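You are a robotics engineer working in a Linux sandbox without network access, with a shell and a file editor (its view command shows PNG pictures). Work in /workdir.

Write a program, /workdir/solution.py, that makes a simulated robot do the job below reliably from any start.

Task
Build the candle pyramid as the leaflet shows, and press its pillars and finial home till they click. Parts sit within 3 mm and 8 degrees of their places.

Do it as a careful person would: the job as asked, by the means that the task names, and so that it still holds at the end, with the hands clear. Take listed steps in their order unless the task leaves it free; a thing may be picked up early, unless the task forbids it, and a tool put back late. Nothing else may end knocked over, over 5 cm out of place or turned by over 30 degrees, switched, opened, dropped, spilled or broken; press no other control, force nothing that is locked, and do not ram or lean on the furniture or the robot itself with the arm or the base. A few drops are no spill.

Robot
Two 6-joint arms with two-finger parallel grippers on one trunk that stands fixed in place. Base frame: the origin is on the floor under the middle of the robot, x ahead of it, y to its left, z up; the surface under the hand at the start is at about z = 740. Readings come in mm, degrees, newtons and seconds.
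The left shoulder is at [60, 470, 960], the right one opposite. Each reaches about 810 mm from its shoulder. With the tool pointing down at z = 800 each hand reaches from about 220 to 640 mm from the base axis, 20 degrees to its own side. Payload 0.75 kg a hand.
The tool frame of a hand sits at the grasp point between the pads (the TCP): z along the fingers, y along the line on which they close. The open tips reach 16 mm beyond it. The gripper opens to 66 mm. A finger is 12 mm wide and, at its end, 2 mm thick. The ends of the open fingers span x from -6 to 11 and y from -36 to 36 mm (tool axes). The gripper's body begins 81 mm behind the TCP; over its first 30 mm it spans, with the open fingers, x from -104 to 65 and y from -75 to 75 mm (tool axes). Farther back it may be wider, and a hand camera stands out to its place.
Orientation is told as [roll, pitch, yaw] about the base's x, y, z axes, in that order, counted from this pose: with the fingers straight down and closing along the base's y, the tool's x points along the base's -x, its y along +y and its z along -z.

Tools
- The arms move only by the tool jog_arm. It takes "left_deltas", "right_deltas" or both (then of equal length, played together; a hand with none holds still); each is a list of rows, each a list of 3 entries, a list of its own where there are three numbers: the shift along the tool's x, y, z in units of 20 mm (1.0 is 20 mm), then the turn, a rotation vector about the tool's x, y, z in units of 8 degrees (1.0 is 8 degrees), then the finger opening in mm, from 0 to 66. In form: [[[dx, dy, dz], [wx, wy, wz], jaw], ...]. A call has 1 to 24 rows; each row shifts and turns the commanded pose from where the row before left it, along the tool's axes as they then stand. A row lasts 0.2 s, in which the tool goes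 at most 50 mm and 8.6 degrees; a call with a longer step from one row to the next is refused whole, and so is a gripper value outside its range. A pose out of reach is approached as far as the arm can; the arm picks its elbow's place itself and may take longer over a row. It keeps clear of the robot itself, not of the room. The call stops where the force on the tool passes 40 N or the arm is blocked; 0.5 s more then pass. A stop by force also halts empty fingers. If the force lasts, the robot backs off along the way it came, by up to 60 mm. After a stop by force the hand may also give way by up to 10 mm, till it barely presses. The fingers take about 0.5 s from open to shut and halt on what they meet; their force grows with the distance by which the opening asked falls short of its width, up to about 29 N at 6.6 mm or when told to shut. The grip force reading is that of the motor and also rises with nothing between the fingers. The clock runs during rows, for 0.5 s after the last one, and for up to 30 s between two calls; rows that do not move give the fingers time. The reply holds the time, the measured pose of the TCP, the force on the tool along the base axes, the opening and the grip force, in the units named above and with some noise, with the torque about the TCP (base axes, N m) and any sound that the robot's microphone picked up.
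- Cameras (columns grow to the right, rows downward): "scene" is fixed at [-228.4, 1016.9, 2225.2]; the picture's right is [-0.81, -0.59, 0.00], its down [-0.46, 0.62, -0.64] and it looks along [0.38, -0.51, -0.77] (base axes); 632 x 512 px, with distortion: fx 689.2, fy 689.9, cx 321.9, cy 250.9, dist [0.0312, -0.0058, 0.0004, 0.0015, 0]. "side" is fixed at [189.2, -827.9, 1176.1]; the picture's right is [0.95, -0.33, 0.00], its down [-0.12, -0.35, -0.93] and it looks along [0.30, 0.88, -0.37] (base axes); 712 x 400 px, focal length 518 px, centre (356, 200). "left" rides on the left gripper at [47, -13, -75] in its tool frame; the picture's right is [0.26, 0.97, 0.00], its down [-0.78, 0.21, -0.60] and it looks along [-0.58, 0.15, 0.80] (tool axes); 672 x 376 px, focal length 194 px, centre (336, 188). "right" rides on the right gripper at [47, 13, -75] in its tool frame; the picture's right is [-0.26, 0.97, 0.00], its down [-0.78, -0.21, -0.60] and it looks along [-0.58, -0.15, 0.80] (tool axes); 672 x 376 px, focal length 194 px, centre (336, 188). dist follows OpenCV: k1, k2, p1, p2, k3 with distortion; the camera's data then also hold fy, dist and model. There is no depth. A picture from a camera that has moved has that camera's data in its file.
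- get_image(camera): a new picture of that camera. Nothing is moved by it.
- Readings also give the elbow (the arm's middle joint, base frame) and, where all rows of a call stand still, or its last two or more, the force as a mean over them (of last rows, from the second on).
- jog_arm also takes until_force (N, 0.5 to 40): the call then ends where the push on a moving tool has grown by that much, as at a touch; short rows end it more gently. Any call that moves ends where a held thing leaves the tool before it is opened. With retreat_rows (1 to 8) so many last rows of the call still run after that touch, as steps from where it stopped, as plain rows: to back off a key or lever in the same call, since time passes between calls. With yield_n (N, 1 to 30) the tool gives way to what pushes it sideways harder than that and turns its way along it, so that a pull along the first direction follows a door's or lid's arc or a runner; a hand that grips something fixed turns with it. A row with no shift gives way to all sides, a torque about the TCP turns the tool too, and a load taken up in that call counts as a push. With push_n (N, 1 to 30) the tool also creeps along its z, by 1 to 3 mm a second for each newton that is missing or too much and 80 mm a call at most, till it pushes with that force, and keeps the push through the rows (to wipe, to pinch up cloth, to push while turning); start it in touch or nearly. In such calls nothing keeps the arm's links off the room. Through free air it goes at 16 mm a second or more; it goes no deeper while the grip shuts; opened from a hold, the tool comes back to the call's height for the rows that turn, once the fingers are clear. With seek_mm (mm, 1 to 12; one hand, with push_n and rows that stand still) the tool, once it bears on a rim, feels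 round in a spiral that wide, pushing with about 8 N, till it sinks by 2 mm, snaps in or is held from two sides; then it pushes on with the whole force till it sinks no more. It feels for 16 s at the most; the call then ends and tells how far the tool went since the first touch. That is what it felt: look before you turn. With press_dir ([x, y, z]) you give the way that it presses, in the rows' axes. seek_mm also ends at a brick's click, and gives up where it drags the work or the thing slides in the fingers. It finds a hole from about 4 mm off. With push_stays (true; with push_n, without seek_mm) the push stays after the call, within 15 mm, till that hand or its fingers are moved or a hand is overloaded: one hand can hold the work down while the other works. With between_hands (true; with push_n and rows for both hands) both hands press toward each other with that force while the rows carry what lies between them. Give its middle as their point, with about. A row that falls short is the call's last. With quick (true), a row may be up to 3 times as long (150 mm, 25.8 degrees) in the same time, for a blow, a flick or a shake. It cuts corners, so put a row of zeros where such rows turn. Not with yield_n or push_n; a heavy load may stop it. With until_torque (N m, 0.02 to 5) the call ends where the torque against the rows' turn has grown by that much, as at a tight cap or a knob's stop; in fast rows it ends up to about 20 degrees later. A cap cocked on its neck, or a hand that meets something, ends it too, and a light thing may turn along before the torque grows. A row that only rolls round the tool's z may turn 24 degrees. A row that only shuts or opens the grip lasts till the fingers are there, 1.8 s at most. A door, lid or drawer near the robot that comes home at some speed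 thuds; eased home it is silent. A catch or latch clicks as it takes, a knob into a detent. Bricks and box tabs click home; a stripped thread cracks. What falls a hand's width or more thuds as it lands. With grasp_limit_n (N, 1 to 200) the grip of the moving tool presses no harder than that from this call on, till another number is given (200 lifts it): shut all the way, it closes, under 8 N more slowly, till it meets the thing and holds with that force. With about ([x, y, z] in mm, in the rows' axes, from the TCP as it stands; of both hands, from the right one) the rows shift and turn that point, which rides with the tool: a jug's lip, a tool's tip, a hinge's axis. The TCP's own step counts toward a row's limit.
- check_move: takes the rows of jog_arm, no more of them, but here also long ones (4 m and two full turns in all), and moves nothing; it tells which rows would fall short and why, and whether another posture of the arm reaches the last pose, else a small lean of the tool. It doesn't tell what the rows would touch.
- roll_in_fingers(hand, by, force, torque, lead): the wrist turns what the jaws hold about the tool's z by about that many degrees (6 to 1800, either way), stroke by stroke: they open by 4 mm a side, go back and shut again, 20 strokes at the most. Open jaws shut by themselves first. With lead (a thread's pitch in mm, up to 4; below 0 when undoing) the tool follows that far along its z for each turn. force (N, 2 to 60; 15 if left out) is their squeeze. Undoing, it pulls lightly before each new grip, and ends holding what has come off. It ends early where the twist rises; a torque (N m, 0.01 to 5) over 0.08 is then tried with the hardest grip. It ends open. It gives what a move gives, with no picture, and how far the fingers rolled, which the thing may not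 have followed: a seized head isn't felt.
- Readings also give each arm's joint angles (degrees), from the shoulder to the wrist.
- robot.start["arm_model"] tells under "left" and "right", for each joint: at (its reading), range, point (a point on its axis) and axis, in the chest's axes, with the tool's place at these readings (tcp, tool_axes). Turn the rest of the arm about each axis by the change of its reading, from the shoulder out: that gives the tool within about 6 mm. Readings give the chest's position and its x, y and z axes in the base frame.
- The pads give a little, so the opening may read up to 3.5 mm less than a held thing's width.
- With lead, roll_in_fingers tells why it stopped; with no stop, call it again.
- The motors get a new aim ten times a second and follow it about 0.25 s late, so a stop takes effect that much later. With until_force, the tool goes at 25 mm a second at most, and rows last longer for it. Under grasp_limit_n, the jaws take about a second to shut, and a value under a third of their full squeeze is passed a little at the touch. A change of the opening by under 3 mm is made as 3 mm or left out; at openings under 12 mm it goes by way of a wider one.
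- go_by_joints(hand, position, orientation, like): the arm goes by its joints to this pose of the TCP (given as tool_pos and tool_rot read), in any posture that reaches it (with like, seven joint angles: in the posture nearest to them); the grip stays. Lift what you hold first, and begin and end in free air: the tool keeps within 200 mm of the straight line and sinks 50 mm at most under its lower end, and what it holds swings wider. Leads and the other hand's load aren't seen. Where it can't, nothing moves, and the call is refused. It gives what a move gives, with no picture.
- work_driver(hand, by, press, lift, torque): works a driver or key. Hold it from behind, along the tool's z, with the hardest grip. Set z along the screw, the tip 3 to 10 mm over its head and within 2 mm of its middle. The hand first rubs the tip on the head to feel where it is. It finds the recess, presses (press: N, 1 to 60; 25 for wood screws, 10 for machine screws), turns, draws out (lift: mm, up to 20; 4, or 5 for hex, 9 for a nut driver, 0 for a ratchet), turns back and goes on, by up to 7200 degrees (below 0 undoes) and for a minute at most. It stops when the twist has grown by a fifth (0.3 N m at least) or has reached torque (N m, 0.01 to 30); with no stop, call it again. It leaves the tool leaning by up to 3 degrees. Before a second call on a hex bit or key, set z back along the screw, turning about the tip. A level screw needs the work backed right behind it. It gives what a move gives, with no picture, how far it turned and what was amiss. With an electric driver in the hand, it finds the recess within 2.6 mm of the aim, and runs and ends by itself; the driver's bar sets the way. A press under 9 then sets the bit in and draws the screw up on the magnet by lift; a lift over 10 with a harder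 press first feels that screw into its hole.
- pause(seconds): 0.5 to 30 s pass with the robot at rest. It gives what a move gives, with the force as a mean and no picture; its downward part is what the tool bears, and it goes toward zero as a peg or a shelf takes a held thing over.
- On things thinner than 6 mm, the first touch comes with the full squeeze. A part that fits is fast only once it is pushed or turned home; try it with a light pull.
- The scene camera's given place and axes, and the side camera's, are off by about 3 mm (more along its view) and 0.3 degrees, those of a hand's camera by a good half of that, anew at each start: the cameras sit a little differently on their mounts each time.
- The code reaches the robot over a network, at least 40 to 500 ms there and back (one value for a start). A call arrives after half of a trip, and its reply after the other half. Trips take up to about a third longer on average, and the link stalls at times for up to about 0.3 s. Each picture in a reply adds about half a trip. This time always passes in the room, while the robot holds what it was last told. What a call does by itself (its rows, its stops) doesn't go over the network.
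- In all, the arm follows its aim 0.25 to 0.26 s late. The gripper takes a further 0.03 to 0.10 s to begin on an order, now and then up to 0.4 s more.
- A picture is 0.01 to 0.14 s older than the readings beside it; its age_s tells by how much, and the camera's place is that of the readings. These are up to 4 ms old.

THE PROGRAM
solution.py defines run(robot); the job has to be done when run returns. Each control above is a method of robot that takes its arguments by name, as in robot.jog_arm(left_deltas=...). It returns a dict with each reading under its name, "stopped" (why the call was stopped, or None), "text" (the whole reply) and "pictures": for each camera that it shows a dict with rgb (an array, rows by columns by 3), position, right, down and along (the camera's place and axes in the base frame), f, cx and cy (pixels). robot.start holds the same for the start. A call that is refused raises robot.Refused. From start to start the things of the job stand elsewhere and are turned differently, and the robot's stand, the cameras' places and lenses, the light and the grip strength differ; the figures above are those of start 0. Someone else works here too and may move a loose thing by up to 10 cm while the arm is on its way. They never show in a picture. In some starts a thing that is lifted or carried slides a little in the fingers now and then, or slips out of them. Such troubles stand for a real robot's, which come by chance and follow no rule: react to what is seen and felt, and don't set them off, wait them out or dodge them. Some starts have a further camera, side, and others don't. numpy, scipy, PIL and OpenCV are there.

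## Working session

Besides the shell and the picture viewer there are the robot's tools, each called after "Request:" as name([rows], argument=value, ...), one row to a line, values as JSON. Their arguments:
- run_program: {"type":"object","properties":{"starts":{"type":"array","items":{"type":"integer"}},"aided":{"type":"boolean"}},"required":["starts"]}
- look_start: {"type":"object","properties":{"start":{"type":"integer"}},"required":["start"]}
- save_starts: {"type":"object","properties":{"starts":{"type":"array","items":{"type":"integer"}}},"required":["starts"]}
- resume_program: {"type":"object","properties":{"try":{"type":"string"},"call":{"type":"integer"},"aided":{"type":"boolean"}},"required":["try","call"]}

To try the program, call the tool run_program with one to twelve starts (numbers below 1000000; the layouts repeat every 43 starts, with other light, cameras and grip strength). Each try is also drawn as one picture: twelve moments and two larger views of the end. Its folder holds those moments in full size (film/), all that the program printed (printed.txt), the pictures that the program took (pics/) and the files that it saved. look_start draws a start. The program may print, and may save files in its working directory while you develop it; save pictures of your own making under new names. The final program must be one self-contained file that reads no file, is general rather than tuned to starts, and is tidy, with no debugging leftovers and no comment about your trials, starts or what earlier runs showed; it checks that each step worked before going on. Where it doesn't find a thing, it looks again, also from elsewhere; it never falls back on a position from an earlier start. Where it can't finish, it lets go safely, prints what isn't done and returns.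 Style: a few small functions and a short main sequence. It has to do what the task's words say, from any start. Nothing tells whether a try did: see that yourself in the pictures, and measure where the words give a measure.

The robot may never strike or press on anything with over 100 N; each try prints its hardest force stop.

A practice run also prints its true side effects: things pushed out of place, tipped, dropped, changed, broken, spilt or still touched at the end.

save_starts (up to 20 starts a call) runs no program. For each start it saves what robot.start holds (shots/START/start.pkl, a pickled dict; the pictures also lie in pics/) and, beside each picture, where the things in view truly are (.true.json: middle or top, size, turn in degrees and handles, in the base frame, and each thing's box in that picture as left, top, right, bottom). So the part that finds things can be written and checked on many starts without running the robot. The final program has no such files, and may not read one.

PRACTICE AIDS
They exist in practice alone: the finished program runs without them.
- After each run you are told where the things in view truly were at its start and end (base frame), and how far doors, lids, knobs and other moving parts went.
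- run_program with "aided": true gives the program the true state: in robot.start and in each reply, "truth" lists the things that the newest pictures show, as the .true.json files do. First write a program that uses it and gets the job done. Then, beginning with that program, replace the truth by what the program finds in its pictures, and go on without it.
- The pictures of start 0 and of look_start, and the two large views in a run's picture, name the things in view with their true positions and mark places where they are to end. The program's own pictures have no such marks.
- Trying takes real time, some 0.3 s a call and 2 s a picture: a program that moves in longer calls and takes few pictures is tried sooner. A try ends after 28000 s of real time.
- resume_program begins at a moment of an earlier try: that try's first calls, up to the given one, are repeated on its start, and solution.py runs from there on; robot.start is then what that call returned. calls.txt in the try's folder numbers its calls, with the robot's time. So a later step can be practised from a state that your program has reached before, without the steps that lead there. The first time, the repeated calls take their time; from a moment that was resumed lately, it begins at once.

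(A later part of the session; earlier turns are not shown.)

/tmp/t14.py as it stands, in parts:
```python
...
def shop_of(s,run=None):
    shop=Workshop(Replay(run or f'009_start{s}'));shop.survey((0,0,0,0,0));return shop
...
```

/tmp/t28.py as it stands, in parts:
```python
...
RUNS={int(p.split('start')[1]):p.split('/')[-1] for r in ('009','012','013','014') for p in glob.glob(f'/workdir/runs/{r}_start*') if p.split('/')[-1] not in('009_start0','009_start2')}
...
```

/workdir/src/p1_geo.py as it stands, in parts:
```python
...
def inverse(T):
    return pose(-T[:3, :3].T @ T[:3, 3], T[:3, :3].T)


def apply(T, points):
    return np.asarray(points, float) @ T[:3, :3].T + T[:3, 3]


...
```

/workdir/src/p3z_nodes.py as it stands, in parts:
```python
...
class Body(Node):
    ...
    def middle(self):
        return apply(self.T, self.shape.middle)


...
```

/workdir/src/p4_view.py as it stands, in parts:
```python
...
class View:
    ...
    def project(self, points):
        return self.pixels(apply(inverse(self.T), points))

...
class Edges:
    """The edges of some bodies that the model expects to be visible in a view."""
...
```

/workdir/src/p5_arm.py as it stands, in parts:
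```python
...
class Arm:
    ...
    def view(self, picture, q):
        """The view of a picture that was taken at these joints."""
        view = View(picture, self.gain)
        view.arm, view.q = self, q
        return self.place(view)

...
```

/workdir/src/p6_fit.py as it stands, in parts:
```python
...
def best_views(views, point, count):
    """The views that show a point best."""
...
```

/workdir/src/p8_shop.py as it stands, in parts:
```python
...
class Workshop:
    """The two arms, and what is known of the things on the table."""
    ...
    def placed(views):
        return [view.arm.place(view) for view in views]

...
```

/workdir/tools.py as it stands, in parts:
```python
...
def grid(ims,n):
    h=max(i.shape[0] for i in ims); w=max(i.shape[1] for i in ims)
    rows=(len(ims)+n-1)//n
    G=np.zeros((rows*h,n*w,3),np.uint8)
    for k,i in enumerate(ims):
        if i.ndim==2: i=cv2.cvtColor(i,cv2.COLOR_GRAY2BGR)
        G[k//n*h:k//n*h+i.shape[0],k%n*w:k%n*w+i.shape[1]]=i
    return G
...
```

```bash
cd /workdir; grep -h "held thing\|passed 40\|was blocked" runs/015_start*/out.txt | grep -v TROUBLE | cut -c1-420 | head -20; for s in 276 285 293; do echo == $s; W=200 /tmp/lg 015 $s 530 700 | grep "PRESS\|push\|width\|SITS fin\|heard\|close" | head -40; done
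```

```text
[34 51 196] >> stopped in row 7 (right hand): the arm was blocked; the commanded pose is now the measured one stopped in row 7 (right hand): the arm was blocked; the commanded pose is now the measured one
[542 677 3479] >> stopped in row 1 (left hand): the held thing left the tool; the commanded pose is now the measured one heard: snap stopped in row 1 (left hand): the held thing left the tool; the commanded pose is now the measured one
[550 684 3515] >> stopped in row 2 (left hand): the held thing left the tool; the commanded pose is now the measured one stopped in row 2 (left hand): the held thing left the tool; the commanded pose is now the measured one
[558 692 3545] >> stopped in row 1 (left hand): the held thing left the tool; the commanded pose is now the measured one stopped in row 1 (left hand): the held thing left the tool; the commanded pose is now the measured one
[568 810 3943] >> stopped in row 2 (left hand): the held thing left the tool; the commanded pose is now the measured one stopped in row 2 (left hand): the held thing left the tool; the commanded pose is now the measured one
[556 728 3741] >> stopped in row 2 (right hand): the held thing left the tool; the commanded pose is now the measured one heard: snap stopped in row 2 (right hand): the held thing left the tool; the commanded pose is now the measured one
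[579 753 3871] >> stopped in row 1 (right hand): the held thing left the tool; the commanded pose is now the measured one stopped in row 1 (right hand): the held thing left the tool; the commanded pose is now the measured one
== 276
536 SITS finial [-0.28 -0.12 0.91 0.09]
536 PRESS finial right 1.57 [0.42 0.05 -0.91] [46. 32. 62. 20. 70. -55.]
542 close [-0.02 -0.43 -0.67 -0.04 -0.03 0.1]
543 width 5.3
544 push 8 bend [-0. 0.99 0.72 -0.38 0.66 -0.] force [-2. -2.7 -0.5] moved [-3.45 -6.41 -18.93 -2.51 1.96 0.24] dq [-0.13 1.16 1.05 -0.33 1.03 -0.02] 5.3
548 SITS finial [-0.16 0.45 3.1 0.87]
548 PRESS finial right 0.95 [0.2 -0.17 -0.97] [53. 36. 53. -0. 77. 5.]
553 close [0. 0.84 0.35 -0.15 0.04 -0.17]
554 >> None heard: snap
554 width 6.2
555 push 8 bend [-0. 1. 0.72 0.06 0.68 -0.] force [3.3 4.2 15.7] moved [-1.15 -2.42 -1.31 -0.59 0.38 -0.04] dq [-0.04 -0.07 0.25 -0.03 0.52 -0.02] 6.8
556 push 14 bend [-0. 1.75 1.26 0.1 1.2 -0.] force [0.1 -0.9 20.3] moved [-1.65 -2.61 -2.32 -0.45 0.39 -0.] dq [-0.04 -0.3 0.61 0.07 0.28 -0.06] 7.4
557 push 20 bend [-0. 2.5 1.79 0.15 1.71 -0.] force [-1.7 -1.7 26.3] moved [-1.54 -2.5 -2.52 -0.37 0.32 0.01] dq [-0.04 -0.35 0.57 0.06 0.27 -0.06] 7.4
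558 push 25 bend [-0. 3.12 2.24 0.18 2.14 -0.] force [-5.2 -6.4 27.4] moved [-1.72 -2.61 -2.54 -0.59 0.51 -0.01] dq [-0.04 -0.14 0.11 0.08 0.81 -0.07] 7.4
559 push 30 bend [-0. 3.75 2.69 0.22 2.56 -0.] force [-1. -1.3 38.4] moved [-1.14 -1.8 -2.94 -0.36 0.31 0.] dq [-0.03 -0.14 0.24 0.05 0.38 -0.05] 7.4
573 SITS finial [0.13 0.25 0.99 1.]
== 285
532 close [0.05 -0.23 -0.02 0.08 0.09 0.05]
533 width 14.3 14.8
549 SITS finial [0.46 -0.07 2.78 0.76]
549 PRESS finial right 0.93 [-0.05 -0.25 -0.97] [54. 36. 53. -3. 74. 6.]
555 close [0.25 -0.08 0.53 0.23 -0.06 -0.06]
556 >> stopped in row 2 (right hand): the held thing left the tool; the commanded pose is now the measured one heard: snap stopped in row 2 (right hand): the held thing left the tool; the commanded po
558 PRESS finial right 0.96 [-0. -0.26 -0.97] [53. 37. 53. 0. 75. -6.]
564 close [1.26 0.84 0.64 -0.05 0.18 0.08]
565 width 6.1
566 push 8 bend [-0. 1.01 0.72 -0.03 0.72 -0.] force [0.9 1. 12.7] moved [-1.62 -2.28 -1.78 -0.63 0.49 0.05] dq [-0.02 -0.04 0.26 0.02 0.58 -0.04] 6.1
567 push 14 bend [-0. 1.77 1.27 -0.05 1.26 -0.] force [2. 2.5 22.3] moved [-1.7 -1.37 -2.28 -0.36 0.55 -0.] dq [-0.02 -0.01 0.01 0.22 0.63 0.01] 6.1
568 push 20 bend [-0. 2.53 1.81 -0.08 1.81 -0.] force [1. 0.9 28.9] moved [-0.99 -1.48 -2.51 -0.45 0.38 0.04] dq [-0.03 0.07 -0.18 0.05 0.71 -0.05] 6.1
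569 push 25 bend [-0. 3.16 2.26 -0.09 2.26 -0.] force [0.1 1.3 34.9] moved [-1.06 -0.58 -2.82 -0.14 0.31 0.06] dq [-0.01 -0.02 0.05 0.18 0.28 -0.06] 6.1
572 PRESS finial right 0.97 [-0. -0.26 -0.97] [53. 37. 52. 0. 75. -6.]
578 close [-0.1 0.37 0.33 -0. -0.15 -0.02]
592 SITS finial [0.38 0.33 1.58 0.47]
== 293
530 width 17.6 18.3
544 close [-0.34 0.33 -0.28 -0.1 0.09 0.15]
545 width 17.6 18.3
559 close [-0.76 1.01 0.89 -0.27 -0.1 -0.05]
560 width 17.6 18.3
574 close [0.01 0.27 -0.02 -0.02 0.05 0.09]
575 width 17.6 18.3
591 close [-0.19 -0.7 -0.21 0.13 0.39 -0.01]
592 width 14.4 14.8
623 close [-2.41 0.06 1.43 0.14 -0.11 -0.7]
624 width 14.4 14.8
638 SITS finial [-0.03 -0. 1.72 0.55]
638 PRESS finial left 0.61 [-0.05 -0.17 -0.98] [-54. 19. 81. 1. 68. 0.]
645 close [-1.38 -1.08 -2.25 0.41 -0.2 0.19]
646 >> None heard: snap
646 width 5.4
647 push 8 bend [-0. 0.85 0.68 -0.02 0.49 0.] force [1.4 -0.6 12.2] moved [-1.51 2.13 -2.47 0.64 0.33 0.41] dq [-0.08 0.04 0.33 0.2 0.35 -0.53] 7.0
648 push 14 bend [-0. 1.49 1.19 -0.04 0.86 0.] force [1.7 -2.9 23.8] moved [-1.18 1.15 -3.3 0.3 0.09 -0.08] dq [-0.08 -0.1 0.28 0.11 0.12 -0.02] 6.7
649 push 20 bend [-0. 2.13 1.69 -0.06 1.22 0.] force [0.3 0. 30.7] moved [-1.07 0.86 -3.61 0.08 0.04 0.11] dq [-0.06 -0.19 0.33 0.05 -0.05 -0.18] 6.7
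650 push 25 bend [-0. 2.66 2.12 -0.07 1.53 0.] force [2.6 -3.5 38.] moved [-1.06 1.06 -3.72 0.08 0.04 0.11] dq [-0.05 -0.23 0.36 0.05 -0.03 -0.17] 6.7
665 SITS finial [0.1 0.1 1.02 0.62]
```

```bash
cd /workdir; W=170 /tmp/lg 015 271 577 590 | head -40; grep "found finial\|twin finial" runs/015_start271/out.txt | head -3; echo; W=170 /tmp/lg 015 295 552 560 | head -30; grep "found finial\|twin finial" runs/015_start295/out.txt | head -3; echo;  W=170 /tmp/lg 015 269 445 489 "moved?" | head -70
```

```text
577 STEP vane 6
577 TROUBLE vane 6 there is no place to put it down
577 STEP vane 6
577 TROUBLE vane 6 there is no place to put it down
577 STEP vane 6
577 TROUBLE vane 6 there is no place to put it down
577 STEP vane 6
577 GIVING UP vane 6
579 >> None heard: thud, thud, thud
580 STEP finial 1
580 PLAN finial None inf
580 handier 15 of 24 2.1 0.98 14.6
582 doubted ('vane', 267, 0.01) ('finial', 33, 0.16)
582 near finial (33, 0.15) [-4.74 9.93 -32.8 0.08 0.37 -0.14]
582 twin finial 0.49 0.35 -0.51
582 moved? finial 32.0 0.16 -> 0.35 [-0.82 1.46 -1.02 -2.38 -1.48 3.26]
582 TROUBLE finial 1 it isn't where it was
584 doubted ('vane', 266, 0.01)
584 STEP finial 1
584 PLAN finial None inf
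584 handier 11 of 24 2.2 0.99 14.6
586 doubted ('vane', 266, 0.01) ('finial', 29, 0.18)
586 near finial (29, 0.17) [-2.74 10.57 -34.9 0.04 -0.14 0.18]
586 twin finial 0.36 0.24 -0.12
586 moved? finial 20.0 0.18 -> 0.36 [-1.24 2.35 0.22 0.76 0.05 1.91]
586 TROUBLE finial 1 it isn't where it was
588 doubted ('vane', 267, 0.01)
588 STEP finial 1
588 PLAN finial None inf
588 handier 11 of 24 2.2 1.0 14.6
590 doubted ('vane', 267, 0.01) ('finial', 40, 0.19)
590 near finial (40, 0.18) [-6.05 8.67 -35.17 0.05 -0.03 0.08]
590 twin finial 0.47 0.32 -0.73
590 moved? finial 39.0 0.19 -> 0.32 [-0.81 1.2 0.63 0.87 -0.22 2.51]
590 TROUBLE finial 1 it isn't where it was
[25 26 106]   twin finial 0.65 0.58 -0.19
[25 26 106] found finial [500. 239. 751.] [ 0.95  0.   -0.3 ]
[582 785 4015]   twin finial 0.49 0.35 -0.51

552 left (232, 0.52) True
552 STEP vane 1
552 GIVING UP vane 1
554 STEP finial 1
554 PLAN finial left 8.63 [0. -0. 32.5] [-0.87 -0.23 -0.44] [-44. 40. 97. 42. 27. 76.]
554 handier 8 of 24 2.0 0.93 10.2
556 doubted ('vane', 369, 0.15) ('finial', 91, 0.23)
556 near finial (91, 0.23) [0.33 1.31 -35.77 -0.2 -0.12 0.35]
556 twin finial 0.47 0.22 -0.92
556 moved? finial 94.0 0.23 -> 0.27 [-0.99 -0.34 1. 0.24 2.33 0.31]
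556 TROUBLE finial 1 it isn't where it was
558 doubted ('yoke', 113, 0.21)
558 STEP finial 1
558 PLAN finial left 8.44 [0. -0. 32.5] [-0.87 -0.23 -0.44] [-44. 40. 97. 42. 27. 76.]
558 handier 9 of 24 2.0 0.93 10.2
560 doubted ('finial', 93, 0.23)
560 near finial (93, 0.23) [-0.94 -1.53 -33.58 -0.16 0.13 0.01]
560 twin finial 0.5 0.24 -0.84
560 moved? finial 97.0 0.23 -> 0.26 [-0.86 -0.39 0.98 -1.19 1.37 -0.1]
560 TROUBLE finial 1 it isn't where it was
[25 32 115]   twin finial 0.59 0.47 -0.43
[25 32 115] found finial [494. 151. 749.] [ 1.   -0.01 -0.01]
[556 849 4034]   twin finial 0.47 0.22 -0.92

445 STEP vane 1
445 GIVING UP vane 1
447 >> None heard: thud
449 STEP finial 1
449 PLAN finial left 2.86 [0. 0. 32.5] [-0.88 0.3 -0.37] [-11. 61. 49. -22. 74. -31.]
451 doubted ('vane', 290, 0.01)
451 near finial (2, 0.00) [-3.14 -11.23 -33.94 0.15 0.08 0.3]
451 twin finial 0.46 0.0 -1.14
453 doubted ('vane', 290, 0.01)
453 near finial (22, 0.34) [1.16 -6.93 -12.58 1.35 0.33 0.43]
453 moved? finial 40.0 0.34 -> 0.65 YES [-1.01 -0.37 1.39 -2.61 6.03 -5.34]
453 TROUBLE finial 1 out of reach
455 STEP finial 1
455 PLAN finial None inf
455 handier 12 of 24 2.0 inf None
455 handier 24 of 24 2.0 inf None
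455 TROUBLE finial 1 no grip would do
457 doubted ('vane', 290, 0.04)
457 STEP finial 1
457 PLAN finial left 5.07 [0. 0. 19.] [-0.85 0.36 -0.37] [-11. 65. 42. -24. 82. -29.]
458 astray [0.08 0.87 -1.75 -0.4 0.87 -0.18]
459 doubted ('vane', 284, 0.01)
459 near finial (19, 0.77) [-6.22 -15.39 -30.17 -0.73 0.26 -0.03]
459 twin finial 0.67 0.63 -0.04
461 doubted ('vane', 284, 0.01)
461 near finial (12, 0.60) [-2.3 -4.77 -11.79 0.28 -2.03 1.05]
464 close [0.09 1.73 1.79 -0.26 -0.1 -0.01]
465 width 12.6 10.2
467 doubted ('vane', 228, 0.01)
467 moved? finial 27.0 0.34 -> 0.38 [1.26 0.27 -1.1 -0.3 -0.29 0.65]
467 held (26, 0.33) [0.36 -0.02 0.43 -0.1 0.99 0.21] 12.6 None
467 carry 0 [-72. 49. 60. 69. 93. -110.]
469 doubted ('vane', 222, 0.05) ('yoke', 22, 0.0)
469 held (15, 0.04) [-0.03 -0.01 0.02 0.03 -0.12 -0.02] 9.6 (184, 0.38)
469 moved? base 210.0 0.34 -> 0.44 YES [0.35 0.66 0. 0. 0. -0.63]
470 at [0. 0. 7.] [2.01 -0.77 1.51 -0.41 -0.2 0.06] [0.7 -1.8 0.7]
471 doubted ('vane', 205, 0.05) ('finial', 15, 0.04)
471 held (15, 0.03) [-0. -0. 0. 0. -0. 0.] 9.6 (242, 0.39)
471 moved? base 384.0 0.41 -> 0.43 [0.42 0.26 0. 0. -0. 0.65]
471 moved? hub 240.0 0.4 -> 0.42 [-0.39 0.06 0.67 -0.09 1.45 -2.82]
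472 at [0. 0. 3.5] [0.64 -1.02 2.43 -0.38 0.12 -0.38] [-1.7 5.4 -0.5]
473 doubted ('vane', 202, 0.04)
473 held (17, 0.03) [-0.01 -0. 0.03 0.02 -0.08 0.01] 9.6 (245, 0.40)
473 moved? hub 252.0 0.4 -> 0.43 [-0.16 0.13 0.89 -0.01 -1.55 -3.09]
474 at [0. 0. 3.] [0.5 -0.99 1.05 -0.42 -0.21 0.04] [-0.9 6.3 0.5]
475 at [0. 0. 2.6] [0.3 -0.6 0.56 -0.28 -0.03 0.1] [1.1 -2.9 0.9]
476 at [0. 0. -4.] [1.82 0.22 4.69 0.18 -0.94 -0.19] [-1.1 -1.8 6.6]
476 BLOCKED finial (0, 0) 0.7
477 at [-0.16 -0.12 7.39] [0.21 0.85 0.76 -0.31 -0.27 0.22] [0.5 0.1 -3.3]
478 doubted ('vane', 205, 0.04) ('finial', 18, 0.03)
478 moved? finial 11.0 0.03 -> 0.19 [0.29 0.14 2.39 -0.14 1.85 0.39]
478 moved? finial 12.0 0.03 -> 0.22 [1.03 0.18 2.71 -0.2 -0.11 0.5]
478 moved? finial 25.0 0.03 -> 0.17 [3.28 -0.18 -5.86 0.11 14.37 -0.56]
478 moved? finial 15.0 0.03 -> 0.22 [-1.78 0.49 9.83 -0.68 -17.02 1.22]
478 moved? finial 54.0 0.03 -> 0.1 [3.12 -0.35 -13.73 0.04 44.27 -0.53]
478 moved? finial 29.0 0.03 -> 0.12 [-8.39 0.59 13.74 -1.28 -47.4 1.1]
478 moved? finial 18.0 0.03 -> 0.1 [3.01 -2.74 1.99 19.65 3.3 0.15]
478 moved? finial 23.0 0.03 -> 0.1 [1.5 2.76 1.65 -19.68 -2.87 -1.45]
478 moved? finial 16.0 0.03 -> 0.15 [6.33 -0.5 1.34 0.43 -3.79 -1.42]
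478 moved? finial 0.0 0.03 -> 0.0 [9.52 0.08 -3.65 0. 20. -0.]
478 moved? finial 16.0 0.03 -> 0.2 [3.07 -0.12 7.9 0.29 -20.46 -0.39]
478 moved? finial 87.0 0.03 -> 0.13 [5.35 -1. -20.04 0.13 56.52 -2.44]
478 moved? finial 21.0 0.03 -> 0.13 [-2.98 -0.15 14.81 0.81 -47.95 -0.53]
478 moved? finial 29.0 0.03 -> 0.09 [6.63 -2.41 1.46 19.56 -0.59 1.27]
478 moved? finial 19.0 0.03 -> 0.01 [7.15 3.16 1.09 -20.02 0.47 0.02]
478 moved? finial 0.0 0.03 -> 0.0 [14.97 0.16 5.65 -0. -0. -0.]
478 moved? finial 0.0 0.03 -> 0.0 [17.01 0.16 -0.83 0. 20. -0.]
478 moved? finial 19.0 0.03 -> 0.08 [9.93 0.02 6.86 0.22 -22.37 -0.28]
478 moved? finial 8.0 0.03 -> 0.02 [16.44 0.12 -9.46 -0.06 44.99 -0.]
478 moved? finial 29.0 0.03 -> 0.09 [3.21 0.15 12.16 -0.38 -43.29 -0.08]
```

```bash
cd /workdir; ls -la runs/*/log.pk | awk '{printf "%s %dMB; ", $9, $5/1e6}' | sed 's/runs\///g;s/\/log.pk//g'; echo; ls runs/009_start0 runs/013_start13 | head -30; cat vt.py; ls v | head -50; grep -h "found finial" runs/015*/out.txt | cut -c1-100
```

```text
009_start0 3MB; 009_start1 12MB; 009_start11 12MB; 009_start18 12MB; 009_start2 3MB; 009_start21 12MB; 009_start22 12MB; 009_start35 12MB; 009_start37 12MB; 009_start4 12MB; 009_start5 12MB; 009_start7 12MB; 010_start1 14MB; 011_start0 3MB; 011_start129 3MB; 011_start43 3MB; 011_start86 3MB; 013_start13 12MB; 013_start14 12MB; 013_start16 12MB; 013_start17 12MB; 013_start20 12MB; 013_start23 12MB; 013_start24 12MB; 013_start25 12MB; 013_start27 12MB; 013_start28 12MB; 013_start8 12MB; 013_start9 12MB; 014_start2 12MB; 014_start30 12MB; 014_start31 12MB; 014_start32 12MB; 014_start33 12MB; 014_start34 12MB; 014_start36 12MB; 014_start38 12MB; 014_start39 12MB; 014_start40 12MB; 014_start41 12MB; 014_start42 12MB; 
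runs/009_start0:
film.png
log.pk
out.txt
printed.txt
solution.py

runs/013_start13:
calls.txt
film.png
log.pk
out.txt
printed.txt
solution.py
from lib import *
from tools import *
import kin
def fingers(tool,w): return [Body('finger',tool@shift(0,w/2)),Body('other finger',tool@shift(0,-w/2))]
def toolpose(r,h): return pose(*kin.pose(r,h))
def flat(x,y,z,yaw): return shift(x,y,z)@turn('z',yaw)
def truth_bodies(s):
    t=truth(s);B=[]
    get=lambda n:[x for x in t if x['name']==n]
    c=get('pyramid candle');yaw=c[0]['yaw']+90;m=np.mean([x['centre'] for x in c],0)
    R=flat(m[0],m[1],748,yaw);B.append(Body('right board',R))
    for a in CANDLE_STANDS:B.append(Body('candle',R@shift(*a)))
    for a in PILLAR_STANDS:B.append(Body('pillar',R@shift(*a)))
    B.append(Body('spindle',R@shift(*SPINDLE_STAND)))
    y=get('yoke')[0];Lb=flat(*y['centre'][:2],748,y['yaw']);B.append(Body('left board',Lb));B.append(Body('yoke',Lb@shift(0,0,8)))
    for n,k in (('pyramid base','base'),('turntable','turntable'),('wooden fir','fir'),('toadstool','toadstool'),('snowman','snowman'),('rotor hub','hub')):
        for x in get(n):
            if x['tilt']<3:B.append(Body(k,flat(*x['centre'][:2],x['foot_top_z'][0],x['yaw'])))
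    for k,x in enumerate(get('vane')):
        if x['tilt']<4 and abs(x['centre'][2]-766)<2:B.append(Body('vane',Lb@VANE_STANDS[k]))
    return B
def overlay(view,E,k=3,box=None,col=None,gamma=.7):
    im=(255*(np.clip(view.rgb[...,::-1],0,255)/255)**gamma).astype('u1');im=up(im,k)
    for i,(u,v) in enumerate(E.uv):
        c=(255,255,0) if col is None else (255*float(col[i]),255*float(col[i]),255*float(1-col[i]))
        cv2.circle(im,(int(((u+.5)*k-.5)*8),int(((v+.5)*k-.5)*8)),7,c,-1,cv2.LINE_AA,3)
    im=im[::-1,::-1]
    if box is not None: im=im[int(box[0]*k):int(box[1]*k),int(box[2]*k):int(box[3]*k)]
    return np.ascontiguousarray(im)
def coarse(view,B,want,rng=22):
    E=Edges(view,B,want);m=E.colour[:,0]!=E.colour[:,1];E.keep(m&(E.colour!=BLACK).all(1))
    if len(E.uv)<30: return 0
    E.keep(np.arange(len(E.uv))%max(1,len(E.uv)//350)==0)
    P=np.concatenate([E.uv-2*E.across,E.uv+2*E.across]);C=np.r_[E.colour[:,0],E.colour[:,1]]
    d=np.c_[(P-view.centre)/view.f,np.ones(len(P))];n=len(E.uv)
    c=np.zeros(3)
    for st,r in ((.8,(7,7,3)),(.3,(3,3,4))):
        g=np.mgrid[-r[0]:r[0]+1,-r[1]:r[1]+1,-r[2]:r[2]+1].reshape(3,-1).T*[st,st,st*1.6]+c
        Rm=Rotation.from_rotvec(g,degrees=True).as_matrix()
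        uv=view.pixels(np.einsum('ni,kij->knj',d,Rm)*100);a=view.agreement(uv,C)
        sc=(a[:,:n]*a[:,n:]).mean(1)-0.0005*(g**2).sum(1);c=g[sc.argmax()]
    view.T=view.T@pose(np.zeros(3),Rotation.from_rotvec(c,degrees=True).as_matrix())
    return sc.max()
def fitcam(view,B,want,prior=(8,8,8,3,3,3),passes=(3,1.5,.8)):
    T0=view.T.copy();W=np.diag(1/np.array(prior,float)**2)
    for s0 in passes:
        E=Edges(view,B,want);E.keep((E.colour!=BLACK).all(1))
        if len(E.uv)<10: return None
        off,st=E.evidence(view);J=-E.jacobian(view,view.T[:3,3]);d=np.zeros(6);d0=step_between(T0,view.T)
        for sg in np.geomspace(s0,max(s0/2.5,.6),6):
            miss,w=soft_match(off,st,J@d,sg);H=(J*w[:,None]).T@J
            d+=np.linalg.solve(H+W,(J*w[:,None]).T@miss-W@(d+d0))
        view.T=nudged(view.T,d)
    return E,w,miss,H
def fitbody(views,occ,b,prior=(8,8,4,15,15,15),passes=(5,3,1.5,.8)):
    T0=b.T.copy();W=np.diag(5/np.array(prior,float)**2)
    for s0 in passes:
        c=apply(b.T,b.shape.middle);Es=[Edges(v,[b]+o,[0]) for v,o in zip(views,occ)]
        Z=[(*E.evidence(v),E.jacobian(v,c)) for E,v in zip(Es,views) if len(E.uv)]
        if not Z:return 0,0
        off,st,J=(np.concatenate(z) for z in zip(*Z));d=np.zeros(6)
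        for sg in np.geomspace(s0,max(s0/2.5,.6),5):
            miss,w=soft_match(off,st,J@d,sg);H=(J*w[:,None]).T@J;d+=np.linalg.solve(H+W,(J*w[:,None]).T@miss-W@d)
        b.T=nudged(b.T@shift(*b.shape.middle),d)@shift(*-b.shape.middle)
    return w.mean(),len(w)
a.png
b.png
c.png
d.png
g0.png
g1.png
g2.png
g3.png
[25 28 111] found finial [612. 175. 758.] [1.   0.02 0.04]
[25 26 106] found finial [516. 361. 757.] [ 1.   -0.03  0.02]
[25 37 128] found finial [525. 169. 757.] [0.99 0.07 0.08]
[25 30 118] found finial [592. 280. 757.] [1.   0.01 0.07]
[25 26 106] found finial [500. 239. 751.] [ 0.95  0.   -0.3 ]
[25 27 109] found finial [573. 200. 748.] [1.   0.03 0.  ]
[25 28 112] found finial [548. 108. 751.] [ 0.96 -0.03 -0.27]
[25 33 124] found finial [614. 225. 757.] [ 1.   -0.01  0.08]
[25 27 100] found finial [557. 112. 748.] [1.   0.   0.02]
[25 28 107] found finial [485. 262. 757.] [0.99 0.02 0.13]
[25 26 100] found finial [436. 312. 757.] [1.   0.02 0.05]
[25 32 115] found finial [494. 151. 749.] [ 1.   -0.01 -0.01]
```

```bash
cd /tmp; cat t14.py; echo ----; cat t28.py; echo ----; cat mock.py; echo ----; cat t19.py; ls /tmp/shop*.pkl | wc -l; ls -la /tmp/shop13.pkl; sed -n 1,60p /workdir/tools.py
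```

```text
from t1 import *
import lib
class Replay:
    def __init__(s,run):
        s.start,S=survey_data(run);s.S=list(S);s.first=True
    def jog_arm(s,**k):
        h='left' if 'left_deltas' in k else 'right'
        return s.S[0][1] if s.S[0][0]==h else s.start|dict(stopped=None,text='')
    def get_image(s,camera): return dict(pictures={camera:s.S.pop(0)[2]})
def shop_of(s,run=None):
    shop=Workshop(Replay(run or f'009_start{s}'));shop.survey((0,0,0,0,0));return shop
if __name__=='__main__':
  DEV['quiet']=True
  for s in eval(sys.argv[1]):
    t0=time.time();shop=shop_of(s);o=[]
    for b in shop.bodies:
        if b.parent is None and b.kind in LOOSE_KINDS:
            tr=[x for x in truth(s) if x['name'].endswith(b.kind)];e=min([np.linalg.norm(x['centre'][:2]-b.middle[:2]) for x in tr]+[99])
            o.append('%s e%.0f'%(b.kind[:4],e)+(' %s'%b.T[2,:3].round(2) if b.kind=='vane' else ' t%.0f'%angle_between(b.T[:3,2],UP)))
    print(s,'%.1fs'%(time.time()-t0),[b.kind for b in shop.missing],*o)
    for a in shop.arms:a.robot=None
    pickle.dump(shop,open(f'/tmp/shop{s}.pkl','wb'))
----
from t14 import *
import glob
RUNS={int(p.split('start')[1]):p.split('/')[-1] for r in ('009','012','013','014') for p in glob.glob(f'/workdir/runs/{r}_start*') if p.split('/')[-1] not in('009_start0','009_start2')}
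if __name__=='__main__':
  DEV['quiet']=True
  for s in eval(sys.argv[1]):
    if s not in RUNS: continue
    t0=time.time()
    try: shop=shop_of(s,RUNS[s])
    except Trouble as e: print(s,e);continue
    o=[]
    for b in shop.bodies:
        if b.parent is None and b.kind in LOOSE_KINDS:
            tr=[x for x in truth(s) if x['name'].endswith(b.kind)];e=min([np.linalg.norm(x['centre'][:2]-b.middle[:2]) for x in tr]+[99]);t=angle_between(b.T[:3,2],UP)
            if b.kind=='vane': o.append('V(%d,%d h%d %s)'%(*b.middle[:2],bearing(b.T[:3,0]),b.T[2,:3].round(1)))
            elif b.kind=='finial': o.append('F(%d,%d h%d t%d)'%(*b.middle[:2],bearing(b.T[:3,2]),t))
            elif e>4 or t>4: o.append('%s e%.0f t%.0f'%(b.kind[:4],e,t))
    print(s,'%.0fs'%(time.time()-t0),[b.kind for b in shop.missing] or '',*o,flush=True)
    for a in shop.arms:a.robot=None
    pickle.dump(shop,open(f'/tmp/shop{s}.pkl','wb'))
----
from t14 import *
class Mock:
    """kinematic robot: follows its command exactly"""
    def __init__(s,shop):
        s.shop=shop;s.cmd={a.side:joint_frames(a.aim)[-1] for a in shop.arms};s.t=0;s.calls=0;s.pushing=False;s.head=0
    def jog_arm(s,**k):
        a=[a for a in s.shop.arms if a.side+'_deltas' in k][0];h=a.side
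        q=a.q
        for d,w,o in k[h+'_deltas']:
            assert np.linalg.norm(d)<=2.5 and np.linalg.norm(w)*8<=8.6,(d,w)
            s.cmd[h]=s.cmd[h]@nudged(np.eye(4),np.r_[np.array(d)*20,np.array(w)*8]);s.t+=.2
            u=joint_solution(s.cmd[h]);mid,half=friction_band(u-friction_band(u)[0]);q=np.clip(q,u-mid-half,u-mid+half)
        s.t+=.8;s.calls+=1
        if s.pushing: q=a.q
        T=shift(*SHOULDERS[h])@joint_frames(q)[-1]
        return {h+'_tool_pos':T[:3,3],h+'_tool_rot':Rotation.from_matrix(T[:3,:3]*[-1,1,-1]).as_euler('xyz',degrees=True),h+'_width':o if o else a.grip.width-1,h+'_contact_force':[0,0,0],'stopped':None,'text':'heard: snap' if s.pushing else ''}
    Refused=KeyboardInterrupt
class SC(dict):
    def get(s,k,d=None): return (100,.6)
class V: scores=SC()
def mockshop(s):
    shop=pickle.load(open(f'/tmp/shop{s}.pkl','rb'));M=Mock(shop)
    for a in shop.arms:
        a.robot=M;a.astray=False;a.assume(a.joints_for(own_side(a,*SURVEY[-1])));a.trim*=0;a.aim=a.q+a.lead(a.q,0);M.cmd[a.side]=joint_frames(a.aim)[-1]
    def look(arm): M.t+=.7;return V()
    shop.look=look
    return shop,M
_push=Arm.push_down
def pd(a,*x): a.robot.pushing=True;_push(a,*x);a.robot.pushing=False
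Arm.push_down=pd
_lg=lib.let_go
def lg2(shop,arm):
    part=arm.held;r=_lg(shop,arm)
    if part.parent is None and part.kind!='base': part.local=shift(0,0,3)@part.local
    return r
lib.G['let_go']=lg2
Workshop.turn_round=lambda *a:False
Workshop.follow_spin=lambda *a:None
Workshop.look_again=lambda *a:None
def scatter(shop,seed,n):
    """new random poses for the finial, hub and n loose vanes"""
    rng=np.random.default_rng(seed);board=shop.one('left board');V_=shop.all('vane')
    for v,st in zip(V_,VANE_STANDS): shop.settle(v,board,board.T@st,(1,.5,.3,2,2,2))
    loose=[V_[i] for i in rng.choice(6,n,replace=False)]+[shop.one('finial')]
    for b in loose: shop.lose(b)
    for b in loose:
        ob=Obstacles([x for x in shop.bodies if x.kind!='left board'])
        while 1:
            P=[T for T in resting_poses(b.kind) if T[2,2]<.9];xy=apply(board.T,[rng.uniform(-215,90),rng.uniform(-130,150),0])[:2]
            T=shift(*xy,floor_heights(shop.bodies,xy[None])[0])@P[rng.integers(len(P))]
            if ob.distance(b.shape,T)>3 and shop.on_table(xy[None],25)[0] and Obstacles([board]).distance(b.shape,shift(0,0,1)@T)>0: break
        shop.settle(b,None,T,(1,1,1,2,2,2))
if __name__=='__main__':
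    keep=sys.argv[2].split(',')
    def lg(*a):
        if a[0].strip() in keep: print('%.1f'%(time.time()-t0),*a)
    lib.G['log']=lg
    for s in eval(sys.argv[1]):
        shop,M=mockshop(s%100)
        if s>=100: scatter(shop,s,s//100%5)
        t0=time.time();r=build(shop);print('==',s,r,'cpu %.0f sim %.0f calls %d'%(time.time()-t0,M.t,M.calls),shop.one('base').T[:2,3],flush=True)
----
from mock import *
keep=sys.argv[2].split(',')
def lg(*a):
    if a[0].strip() in keep: print('%.1f'%(time.time()-t0),*a)
lib.G["log"]=lg;lib.G["TRIES"]=4
for s in eval(sys.argv[1]):
    shop,M=mockshop(s%100)
    if s>=100: scatter(shop,s,s//100%5)
    t0=time.time();r=build(shop);print('==',s,r,'cpu %.0f sim %.0f calls %d'%(time.time()-t0,M.t,M.calls),shop.one('base').T[:2,3],flush=True)
42
-rw-r--r-- 1 agent agent 1204861 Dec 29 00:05 /tmp/shop13.pkl
import cv2, numpy as np, pickle, json, sys
def load(s): return pickle.load(open(f'/workdir/shots/{s}/start.pkl','rb'))
def bgr(p): return np.ascontiguousarray(p['rgb'][:,:,::-1])
def up(im,k,inter=cv2.INTER_CUBIC): return cv2.resize(im,None,fx=k,fy=k,interpolation=inter)
def grid(ims,n):
    h=max(i.shape[0] for i in ims); w=max(i.shape[1] for i in ims)
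    rows=(len(ims)+n-1)//n
    G=np.zeros((rows*h,n*w,3),np.uint8)
    for k,i in enumerate(ims):
        if i.ndim==2: i=cv2.cvtColor(i,cv2.COLOR_GRAY2BGR)
        G[k//n*h:k//n*h+i.shape[0],k%n*w:k%n*w+i.shape[1]]=i
    return G
def truth(s): return json.load(open(f'/workdir/shots/{s%43}/pics/000_scene.true.json'))['things']
def proj(p,X):
    X=np.asarray(X,float)-p['position'];z=X@p['along'];x=X@p['right']/z;y=X@p['down']/z
    if 'dist' in p:
        k1,k2,p1,p2,k3=p['dist'];r=x*x+y*y;g=1+k1*r+k2*r*r+k3*r**3
        x,y=x*g+2*p1*x*y+p2*(r+2*x*x),y*g+p1*(r+2*y*y)+2*p2*x*y
    return np.stack([p['cx']+p['f']*x,p['cy']+p.get('fy',p['f'])*y],-1)
def ortho(p,o,yaw,z,xr,yr,res):
    c,s=np.cos(np.radians(yaw)),np.sin(np.radians(yaw))
    a,b=np.meshgrid(np.arange(xr[1],xr[0],-res),np.arange(yr[1],yr[0],-res),indexing='ij')
    X=np.stack([o[0]+c*a-s*b,o[1]+s*a+c*b,0*a+z],-1);uv=proj(p,X).astype('f4')
    return cv2.remap(bgr(p),uv[...,0],uv[...,1],cv2.INTER_CUBIC)
def runlog(run): return pickle.load(open(f'/workdir/runs/{run}/log.pkl','rb'))
def runpics(run): return [e['pic'] for e in runlog(run) if e['kind']=='pic']
def show(P,idx,name='a',k=2.0,box=(90,376,130,542),n=3):
    ims=[]
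    for i in idx:
        im=bgr(P[i])
        im=up(im[::-1,::-1][box[0]:box[1],box[2]:box[3]],k) if im.shape[0]==376 else cv2.resize(im,(int((box[3]-box[2])*k),int((box[1]-box[0])*k)))
        cv2.putText(im,str(i),(5,25),0,1,(0,255,255),2);ims.append(im)
    cv2.imwrite(f'/workdir/v/{name}.png',grid(ims,n))
def face(p,c,w,h,res,gamma=1.0):
    """view re-projected with a virtual camera aimed at c, world z up; scale is mm at c"""
    c=np.array(c,float);v=c-p['position'];v/=np.linalg.norm(v);r=np.cross(v,[0,0,1]);r/=np.linalg.norm(r);u=np.cross(r,v)
    a,b=np.meshgrid(np.arange(-w/2,w/2,res),np.arange(h/2,-h/2,-res))
    uv=proj(p,c+a[...,None]*r+b[...,None]*u).astype('f4')
    im=cv2.remap(bgr(p),uv[...,0],uv[...,1],cv2.INTER_CUBIC)
    return (255*(im/255.)**gamma).astype('u1')
```

```bash
cd /tmp; cat > t50.py <<'E'
from t28 import *
DEV['quiet']=True
_s=Workshop.search
def search(self,views,*a,**k): self.V=views;return _s(self,views,*a,**k)
Workshop.search=search
def crop(view,body,others,k=6,r=34,draw=True):
    c=view.project(body.middle[None])[0]
    E=Edges(view,[body]+others+view.hand,[0])
    im=(255*(np.clip(view.rgb[...,::-1],0,255)/255)**.7).astype('u1')
    r=int(view.f*r/apply(inverse(view.T),body.middle)[2]);k=150/r
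    M=np.array([[k,0,150-k*c[0]],[0,k,150-k*c[1]]]);o=cv2.warpAffine(im,M,(300,300),flags=cv2.INTER_CUBIC)
    if draw:
        for u,v in E.uv: cv2.circle(o,(int((k*(u-c[0])+150)*8),int((k*(v-c[1])+150)*8)),8,(255,255,0),-1,cv2.LINE_AA,3)
    return np.ascontiguousarray(o[::-1,::-1])
if __name__=='__main__':
  ims=[]
  for s in eval(sys.argv[1]):
    shop=shop_of(s,RUNS[s]);f=shop.one('finial');print(s,f.middle,f.T[2,:3])
    vs=best_views(shop.placed(shop.V),f.middle,4);oth=[b for b in shop.bodies if b is not f]
    row=[crop(v,f,oth) for v in vs]
    ims+=(row+[row[0]*0]*4)[:4]
  cv2.imwrite('/workdir/v/a.png',grid(ims,4))
E
export OMP_NUM_THREADS=1 OPENBLAS_NUM_THREADS=1; python3 t50.py "[13,37,18,11]"
```

```text
13 [500.08 240.24 751.49] [ 0.96 -0.01 -0.29]
37 [493.92 150.29 747.91] [ 1.    0.01 -0.02]
18 [546.25 107.58 751.71] [ 0.95 -0.05 -0.3 ]
11 [592.19 280.38 757.09] [1.   0.03 0.06]
```

View /workdir/v/a.png

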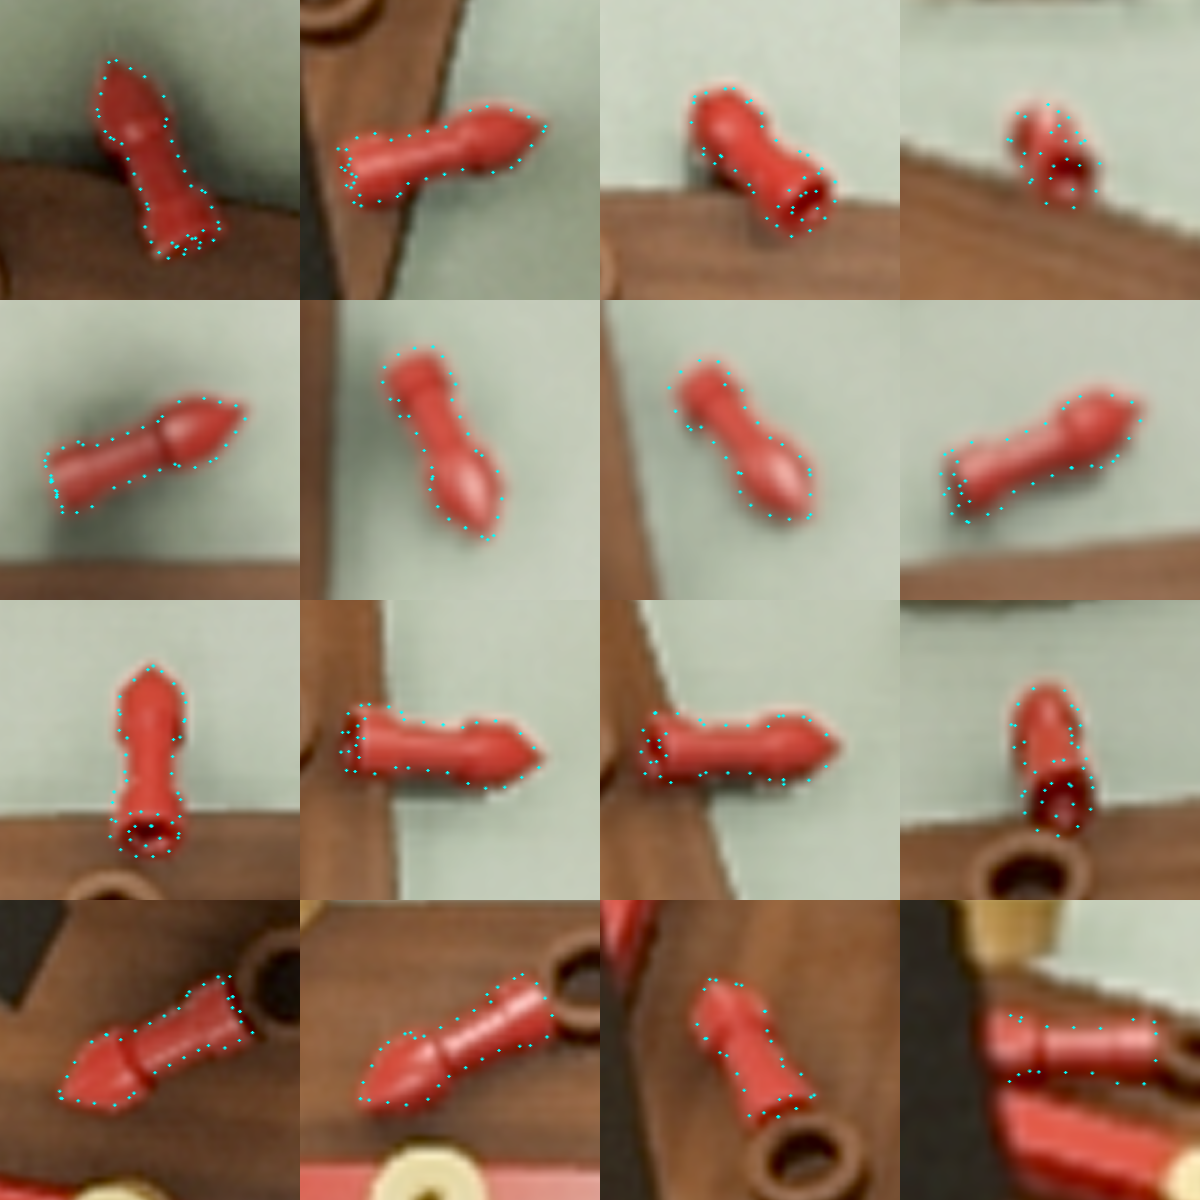

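```bash
cd /workdir; W=170 /tmp/lg 015 266 425 446 "moved?\|doubted" | head -50; echo; W=170 /tmp/lg 015 271 560 574 "moved?\|doubted"| head -30; echo;  W=170 /tmp/lg 015 289 570 582 "moved?\|doubted" | head -24; echo; W=170 /tmp/lg 015 269 425 438 "moved?\|doubted" | head -24;  echo; W=170 /tmp/lg 015 276 470 488 "moved?\|doubted" | head -34
```

```text
425 near vane (231, 0.60) [-0.32 6.47 -14.61 0.09 -0.01 0.08]
426 close [1.42 -0.82 0.54 -0.05 0.08 -0.05]
427 width 3.8 5
429 held (210, 0.57) [-0.16 0.3 -0.99 1.58 0.65 -0.06] 3.8 None
429 carry 2 [-72. 42. 53. 26. 82. -84.]
431 held (211, 0.48) [0.11 -0.07 -0.59 0.67 0.31 -0.26] 3.8 (125, 0.68)
432 at [0. 0. 7.] [0.78 0.07 -0.1 -0.22 0.27 0.08] [0.9 -1.6 1.8]
433 held (209, 0.48) [0.05 -0.03 -0.31 0.33 0.28 -0.22] 3.8 (104, 0.64)
434 at [0. 0. 3.5] [0.73 -0.32 -0. -0.2 0.03 0.03] [-1.5 5. -0.4]
435 held (213, 0.48) [0.02 -0.06 -0.41 0.41 0.41 -0.23] 3.8 (111, 0.62)
436 at [0. 0. 3.] [-0.37 -0.11 0.48 0.19 -0.01 0.02] [2.5 -6.7 0.4]
437 at [0. 0. -4.] [0.73 -1.51 7.22 -0.4 -0.38 0.24] [-1.6 0.6 8.7]
437 BLOCKED vane (0, 0) 3.2
438 at [-1.18 0.85 9.92] [0.8 0.36 -0.16 0.17 -0.12 0.23] [1.2 0.1 -2.6]
439 doubted ('vane', 204, 0.17)
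439 held (210, 0.37) [0.24 0.03 -0.05 -0.08 -0.23 0.08] 3.8 (122, 0.44)
440 at [-1.18 0.85 6.42] [0. -0.32 -1.12 0.34 -0.25 -0.06] [3.8 -4.9 -0.4]
441 doubted ('vane', 233, 0.11) ('candle', 23, 0.23) ('spindle', 21, 0.27)
441 held (212, 0.36) [0.28 0.05 0.04 -0.25 -0.29 0.16] 3.8 (114, 0.37)
442 at [-1.18 0.85 5.92] [-0.46 -0.39 -0.51 0.19 0.18 0.12] [-2.1 4.4 -1.7]
443 at [-1.18 0.85 -1.08] [1.05 -2.73 4.45 -0.75 -0.2 -0.25] [-0.2 0.6 10.4]
443 BLOCKED vane (0, 0) 3.4
444 at [-0.13 0.51 10.06] [0.12 -0.06 -1.05 0.08 -0. 0.08] [0.4 -1.9 -2.5]
445 doubted ('vane', 209, 0.12) ('candle', 19, 0.22) ('candle', 21, 0.23)
445 held (212, 0.46) [0.18 0.01 -0.18 -0.11 -0.02 0.06] 3.8 (121, 0.43)
445 TROUBLE vane 3 out of reach
446 STEP vane 3
446 TROUBLE vane 3 there is no place to put it down

561 near vane (214, 0.47) [-0.33 14.19 -32.89 -0.11 0. 0.02]
563 near vane (233, 0.47) [-0.04 6.08 -16.46 -0.17 0.13 -0.27]
564 close [-0.26 -0.71 -0.84 0.07 0.12 -0.17]
565 width 3.9 5
567 held (210, 0.57) [0.1 0.55 0.11 2.16 -1.09 0.43] 3.8 None
567 carry 0 [-61. 48. 39. 18. 93. -89.]
568 astray [-0.08 -1.02 2.27 0.22 -0.88 -0.35]
569 held (209, 0.44) [0.05 -0.12 -0.32 0.22 0.18 -0.21] 3.8 (54, 0.44)
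570 at [0. 0. 7.] [-1.75 0.76 -0.07 0.07 -0.32 -0.11] [2.2 -5.5 0.5]
571 doubted ('vane', 59, 0.01) ('vane', 213, 0.03) ('vane', 199, 0.02) ('yoke', 29, 0.25)
571 held (210, 0.41) [0.39 -0.01 -0.18 -0.19 0.02 -0.03] 3.8 (64, 0.40)
572 at [0. 0. 3.5] [-0.76 1.16 0.14 0.19 -0.14 -0.05] [-1.6 5.6 -1.3]
573 doubted ('hub', 67, 0.2) ('vane', 44, 0.03) ('vane', 221, 0.11) ('vane', 203, 0.06)
573 held (210, 0.49) [0.18 -0.12 -0.69 0.44 0.65 -0.28] 3.8 (67, 0.20)
573 TROUBLE vane 6 out of reach
574 STEP vane 6
574 TROUBLE vane 6 there is no place to put it down

570 at [-0.17 0.73 10.5] [-1.68 0.73 -2.94 0.24 0.16 0.06] [-0.9 1.7 -2.7]
571 doubted ('candle', 19, 0.2)
571 held (215, 0.45) [-1.09 -1.03 4.46 4.53 -8.61 -3.2] 3.9 (135, 0.58)
572 at [-0.17 0.73 7.] [-2.95 -5.39 3.95 -0.53 0.09 -0.43] [-3.6 2.4 3.1]
573 doubted ('candle', 18, 0.18) ('candle', 25, 0.27)
573 held (212, 0.44) [0.23 -0.16 -0.53 0.3 0.43 -0.32] 3.9 (124, 0.55)
574 at [-0.17 0.73 6.5] [-4.39 -3.02 3.16 -0.23 0.06 -0.77] [-9.1 5.6 3.7]
575 at [-0.17 0.73 6.1] [-4.04 -3.2 3.07 -0.18 0.18 -0.81] [-0.8 0.2 10.2]
576 at [-0.17 0.73 6.1] [-3.89 -3.12 3.36 -0.14 0.1 -0.51] [3. -4.2 7.]
577 at [-0.17 0.73 6.1] [-3.58 -3.15 3.07 -0.39 -0.03 -0.98] [-8.2 4.4 10.7]
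578 at [-0.17 0.73 -0.5] [-2.77 -3.39 9.13 -0.89 -0.25 -0.91] [0.2 -1. 19.]
578 BLOCKED vane (1, 0) 8.6
579 at [2.18 1.68 10.5] [-5.36 -3.37 -1.05 0.19 0.47 -0.54] [-9.2 4.1 1.4]
580 held (214, 0.31) [-0.03 0.12 0.39 -0.04 -0.27 0.18] 3.9 (115, 0.46)
581 astray [0.41 -0.98 2.75 0.95 -1.12 0.75]
581 at [2.18 1.68 7.] [-2.83 -5.32 4.96 -0.79 0.08 -0.47] [-1.3 -0.3 10.9]
582 doubted ('base', 80, 0.22) ('hub', 141, 0.17) ('vane', 250, 0.02) ('yoke', 171, 0.23)
582 held (231, 0.39) [3.95 -1.23 -7.95 2.78 3.38 -1.78] 3.9 (141, 0.16)
582 TROUBLE vane 3 out of reach
582 STEP vane 3
582 TROUBLE vane 3 there is no place to put it down
582 STEP vane 3
582 TROUBLE vane 3 there is no place to put it down
582 STEP vane 3

425 at [0. 0. -8.5] [-0.54 -0.13 0.33 -0.09 0.33 0.09] [0.4 -0.8 1.6]
426 at [0. 0. -18.5] [0.75 -1.49 3.24 -0.33 -0.01 0.08] [1.2 0.3 3.8]
429 left (315, 0.63) True
429 SITS hub [-0.59 -0.61 0.58 0.91]
429 STEP vane 1
429 PLAN vane None inf
429 handier 17 of 48 2.4 2.38 18.3
431 near vane (245, 0.60) [-1.75 6.34 -32.17 -0.11 -1. -0.28]
431 twin vane 0.73 0.62 -1.59
433 near vane (287, 0.58) [-0.72 1.64 -15.78 0.49 -0.09 -0.15]
434 close [-0.35 0.27 -0.95 0.13 0.06 0.12]
435 width 17.6 18.3
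437 held (246, 0.61) [2.58 -1.76 -6.46 -4.69 5.35 -0.9] 17.6 None
437 TROUBLE vane 1 there is no place to put it down
438 STEP vane 1
438 TROUBLE vane 1 there is no place to put it down

470 width 17.7 18.3
472 held (244, 0.56) [1.2 -1.25 -3.74 -4.21 4.51 -0.54] 17.7 None
472 carry 19 [-25. 49. 78. -40. 68. 44.]
474 doubted ('hub', 79, 0.21) ('spindle', 141, 0.1) ('yoke', 190, 0.11)
474 held (243, 0.64) [0.67 -0.28 -1.74 -0.75 0.91 0.13] 17.7 None
479 doubted ('hub', 66, 0.15) ('vane', 245, 0.16) ('candle', 24, 0.2) ('spindle', 61, 0.15) ('yoke', 112, 0.02)
479 left (242, 0.56) True
479 STEP vane 2
479 PLAN vane None inf
479 handier 23 of 48 2.4 1.85 18.3
481 near vane (263, 0.52) [-6.25 1.74 -34.8 -0.73 -1.89 0.94]
481 twin vane 0.69 0.6 -0.22
483 near vane (285, 0.56) [-3.21 0.25 -15.01 0.04 -0.47 -0.13]
484 close [-0.26 -0.92 -0.56 0.08 -0.16 0.22]
485 width 17.7 18.3
487 held (249, 0.55) [2.32 -2. -7.07 -6.36 6.92 -1.25] 17.7 None
487 TROUBLE vane 2 there is no place to put it down
488 STEP vane 2
488 TROUBLE vane 2 there is no place to put it down
```

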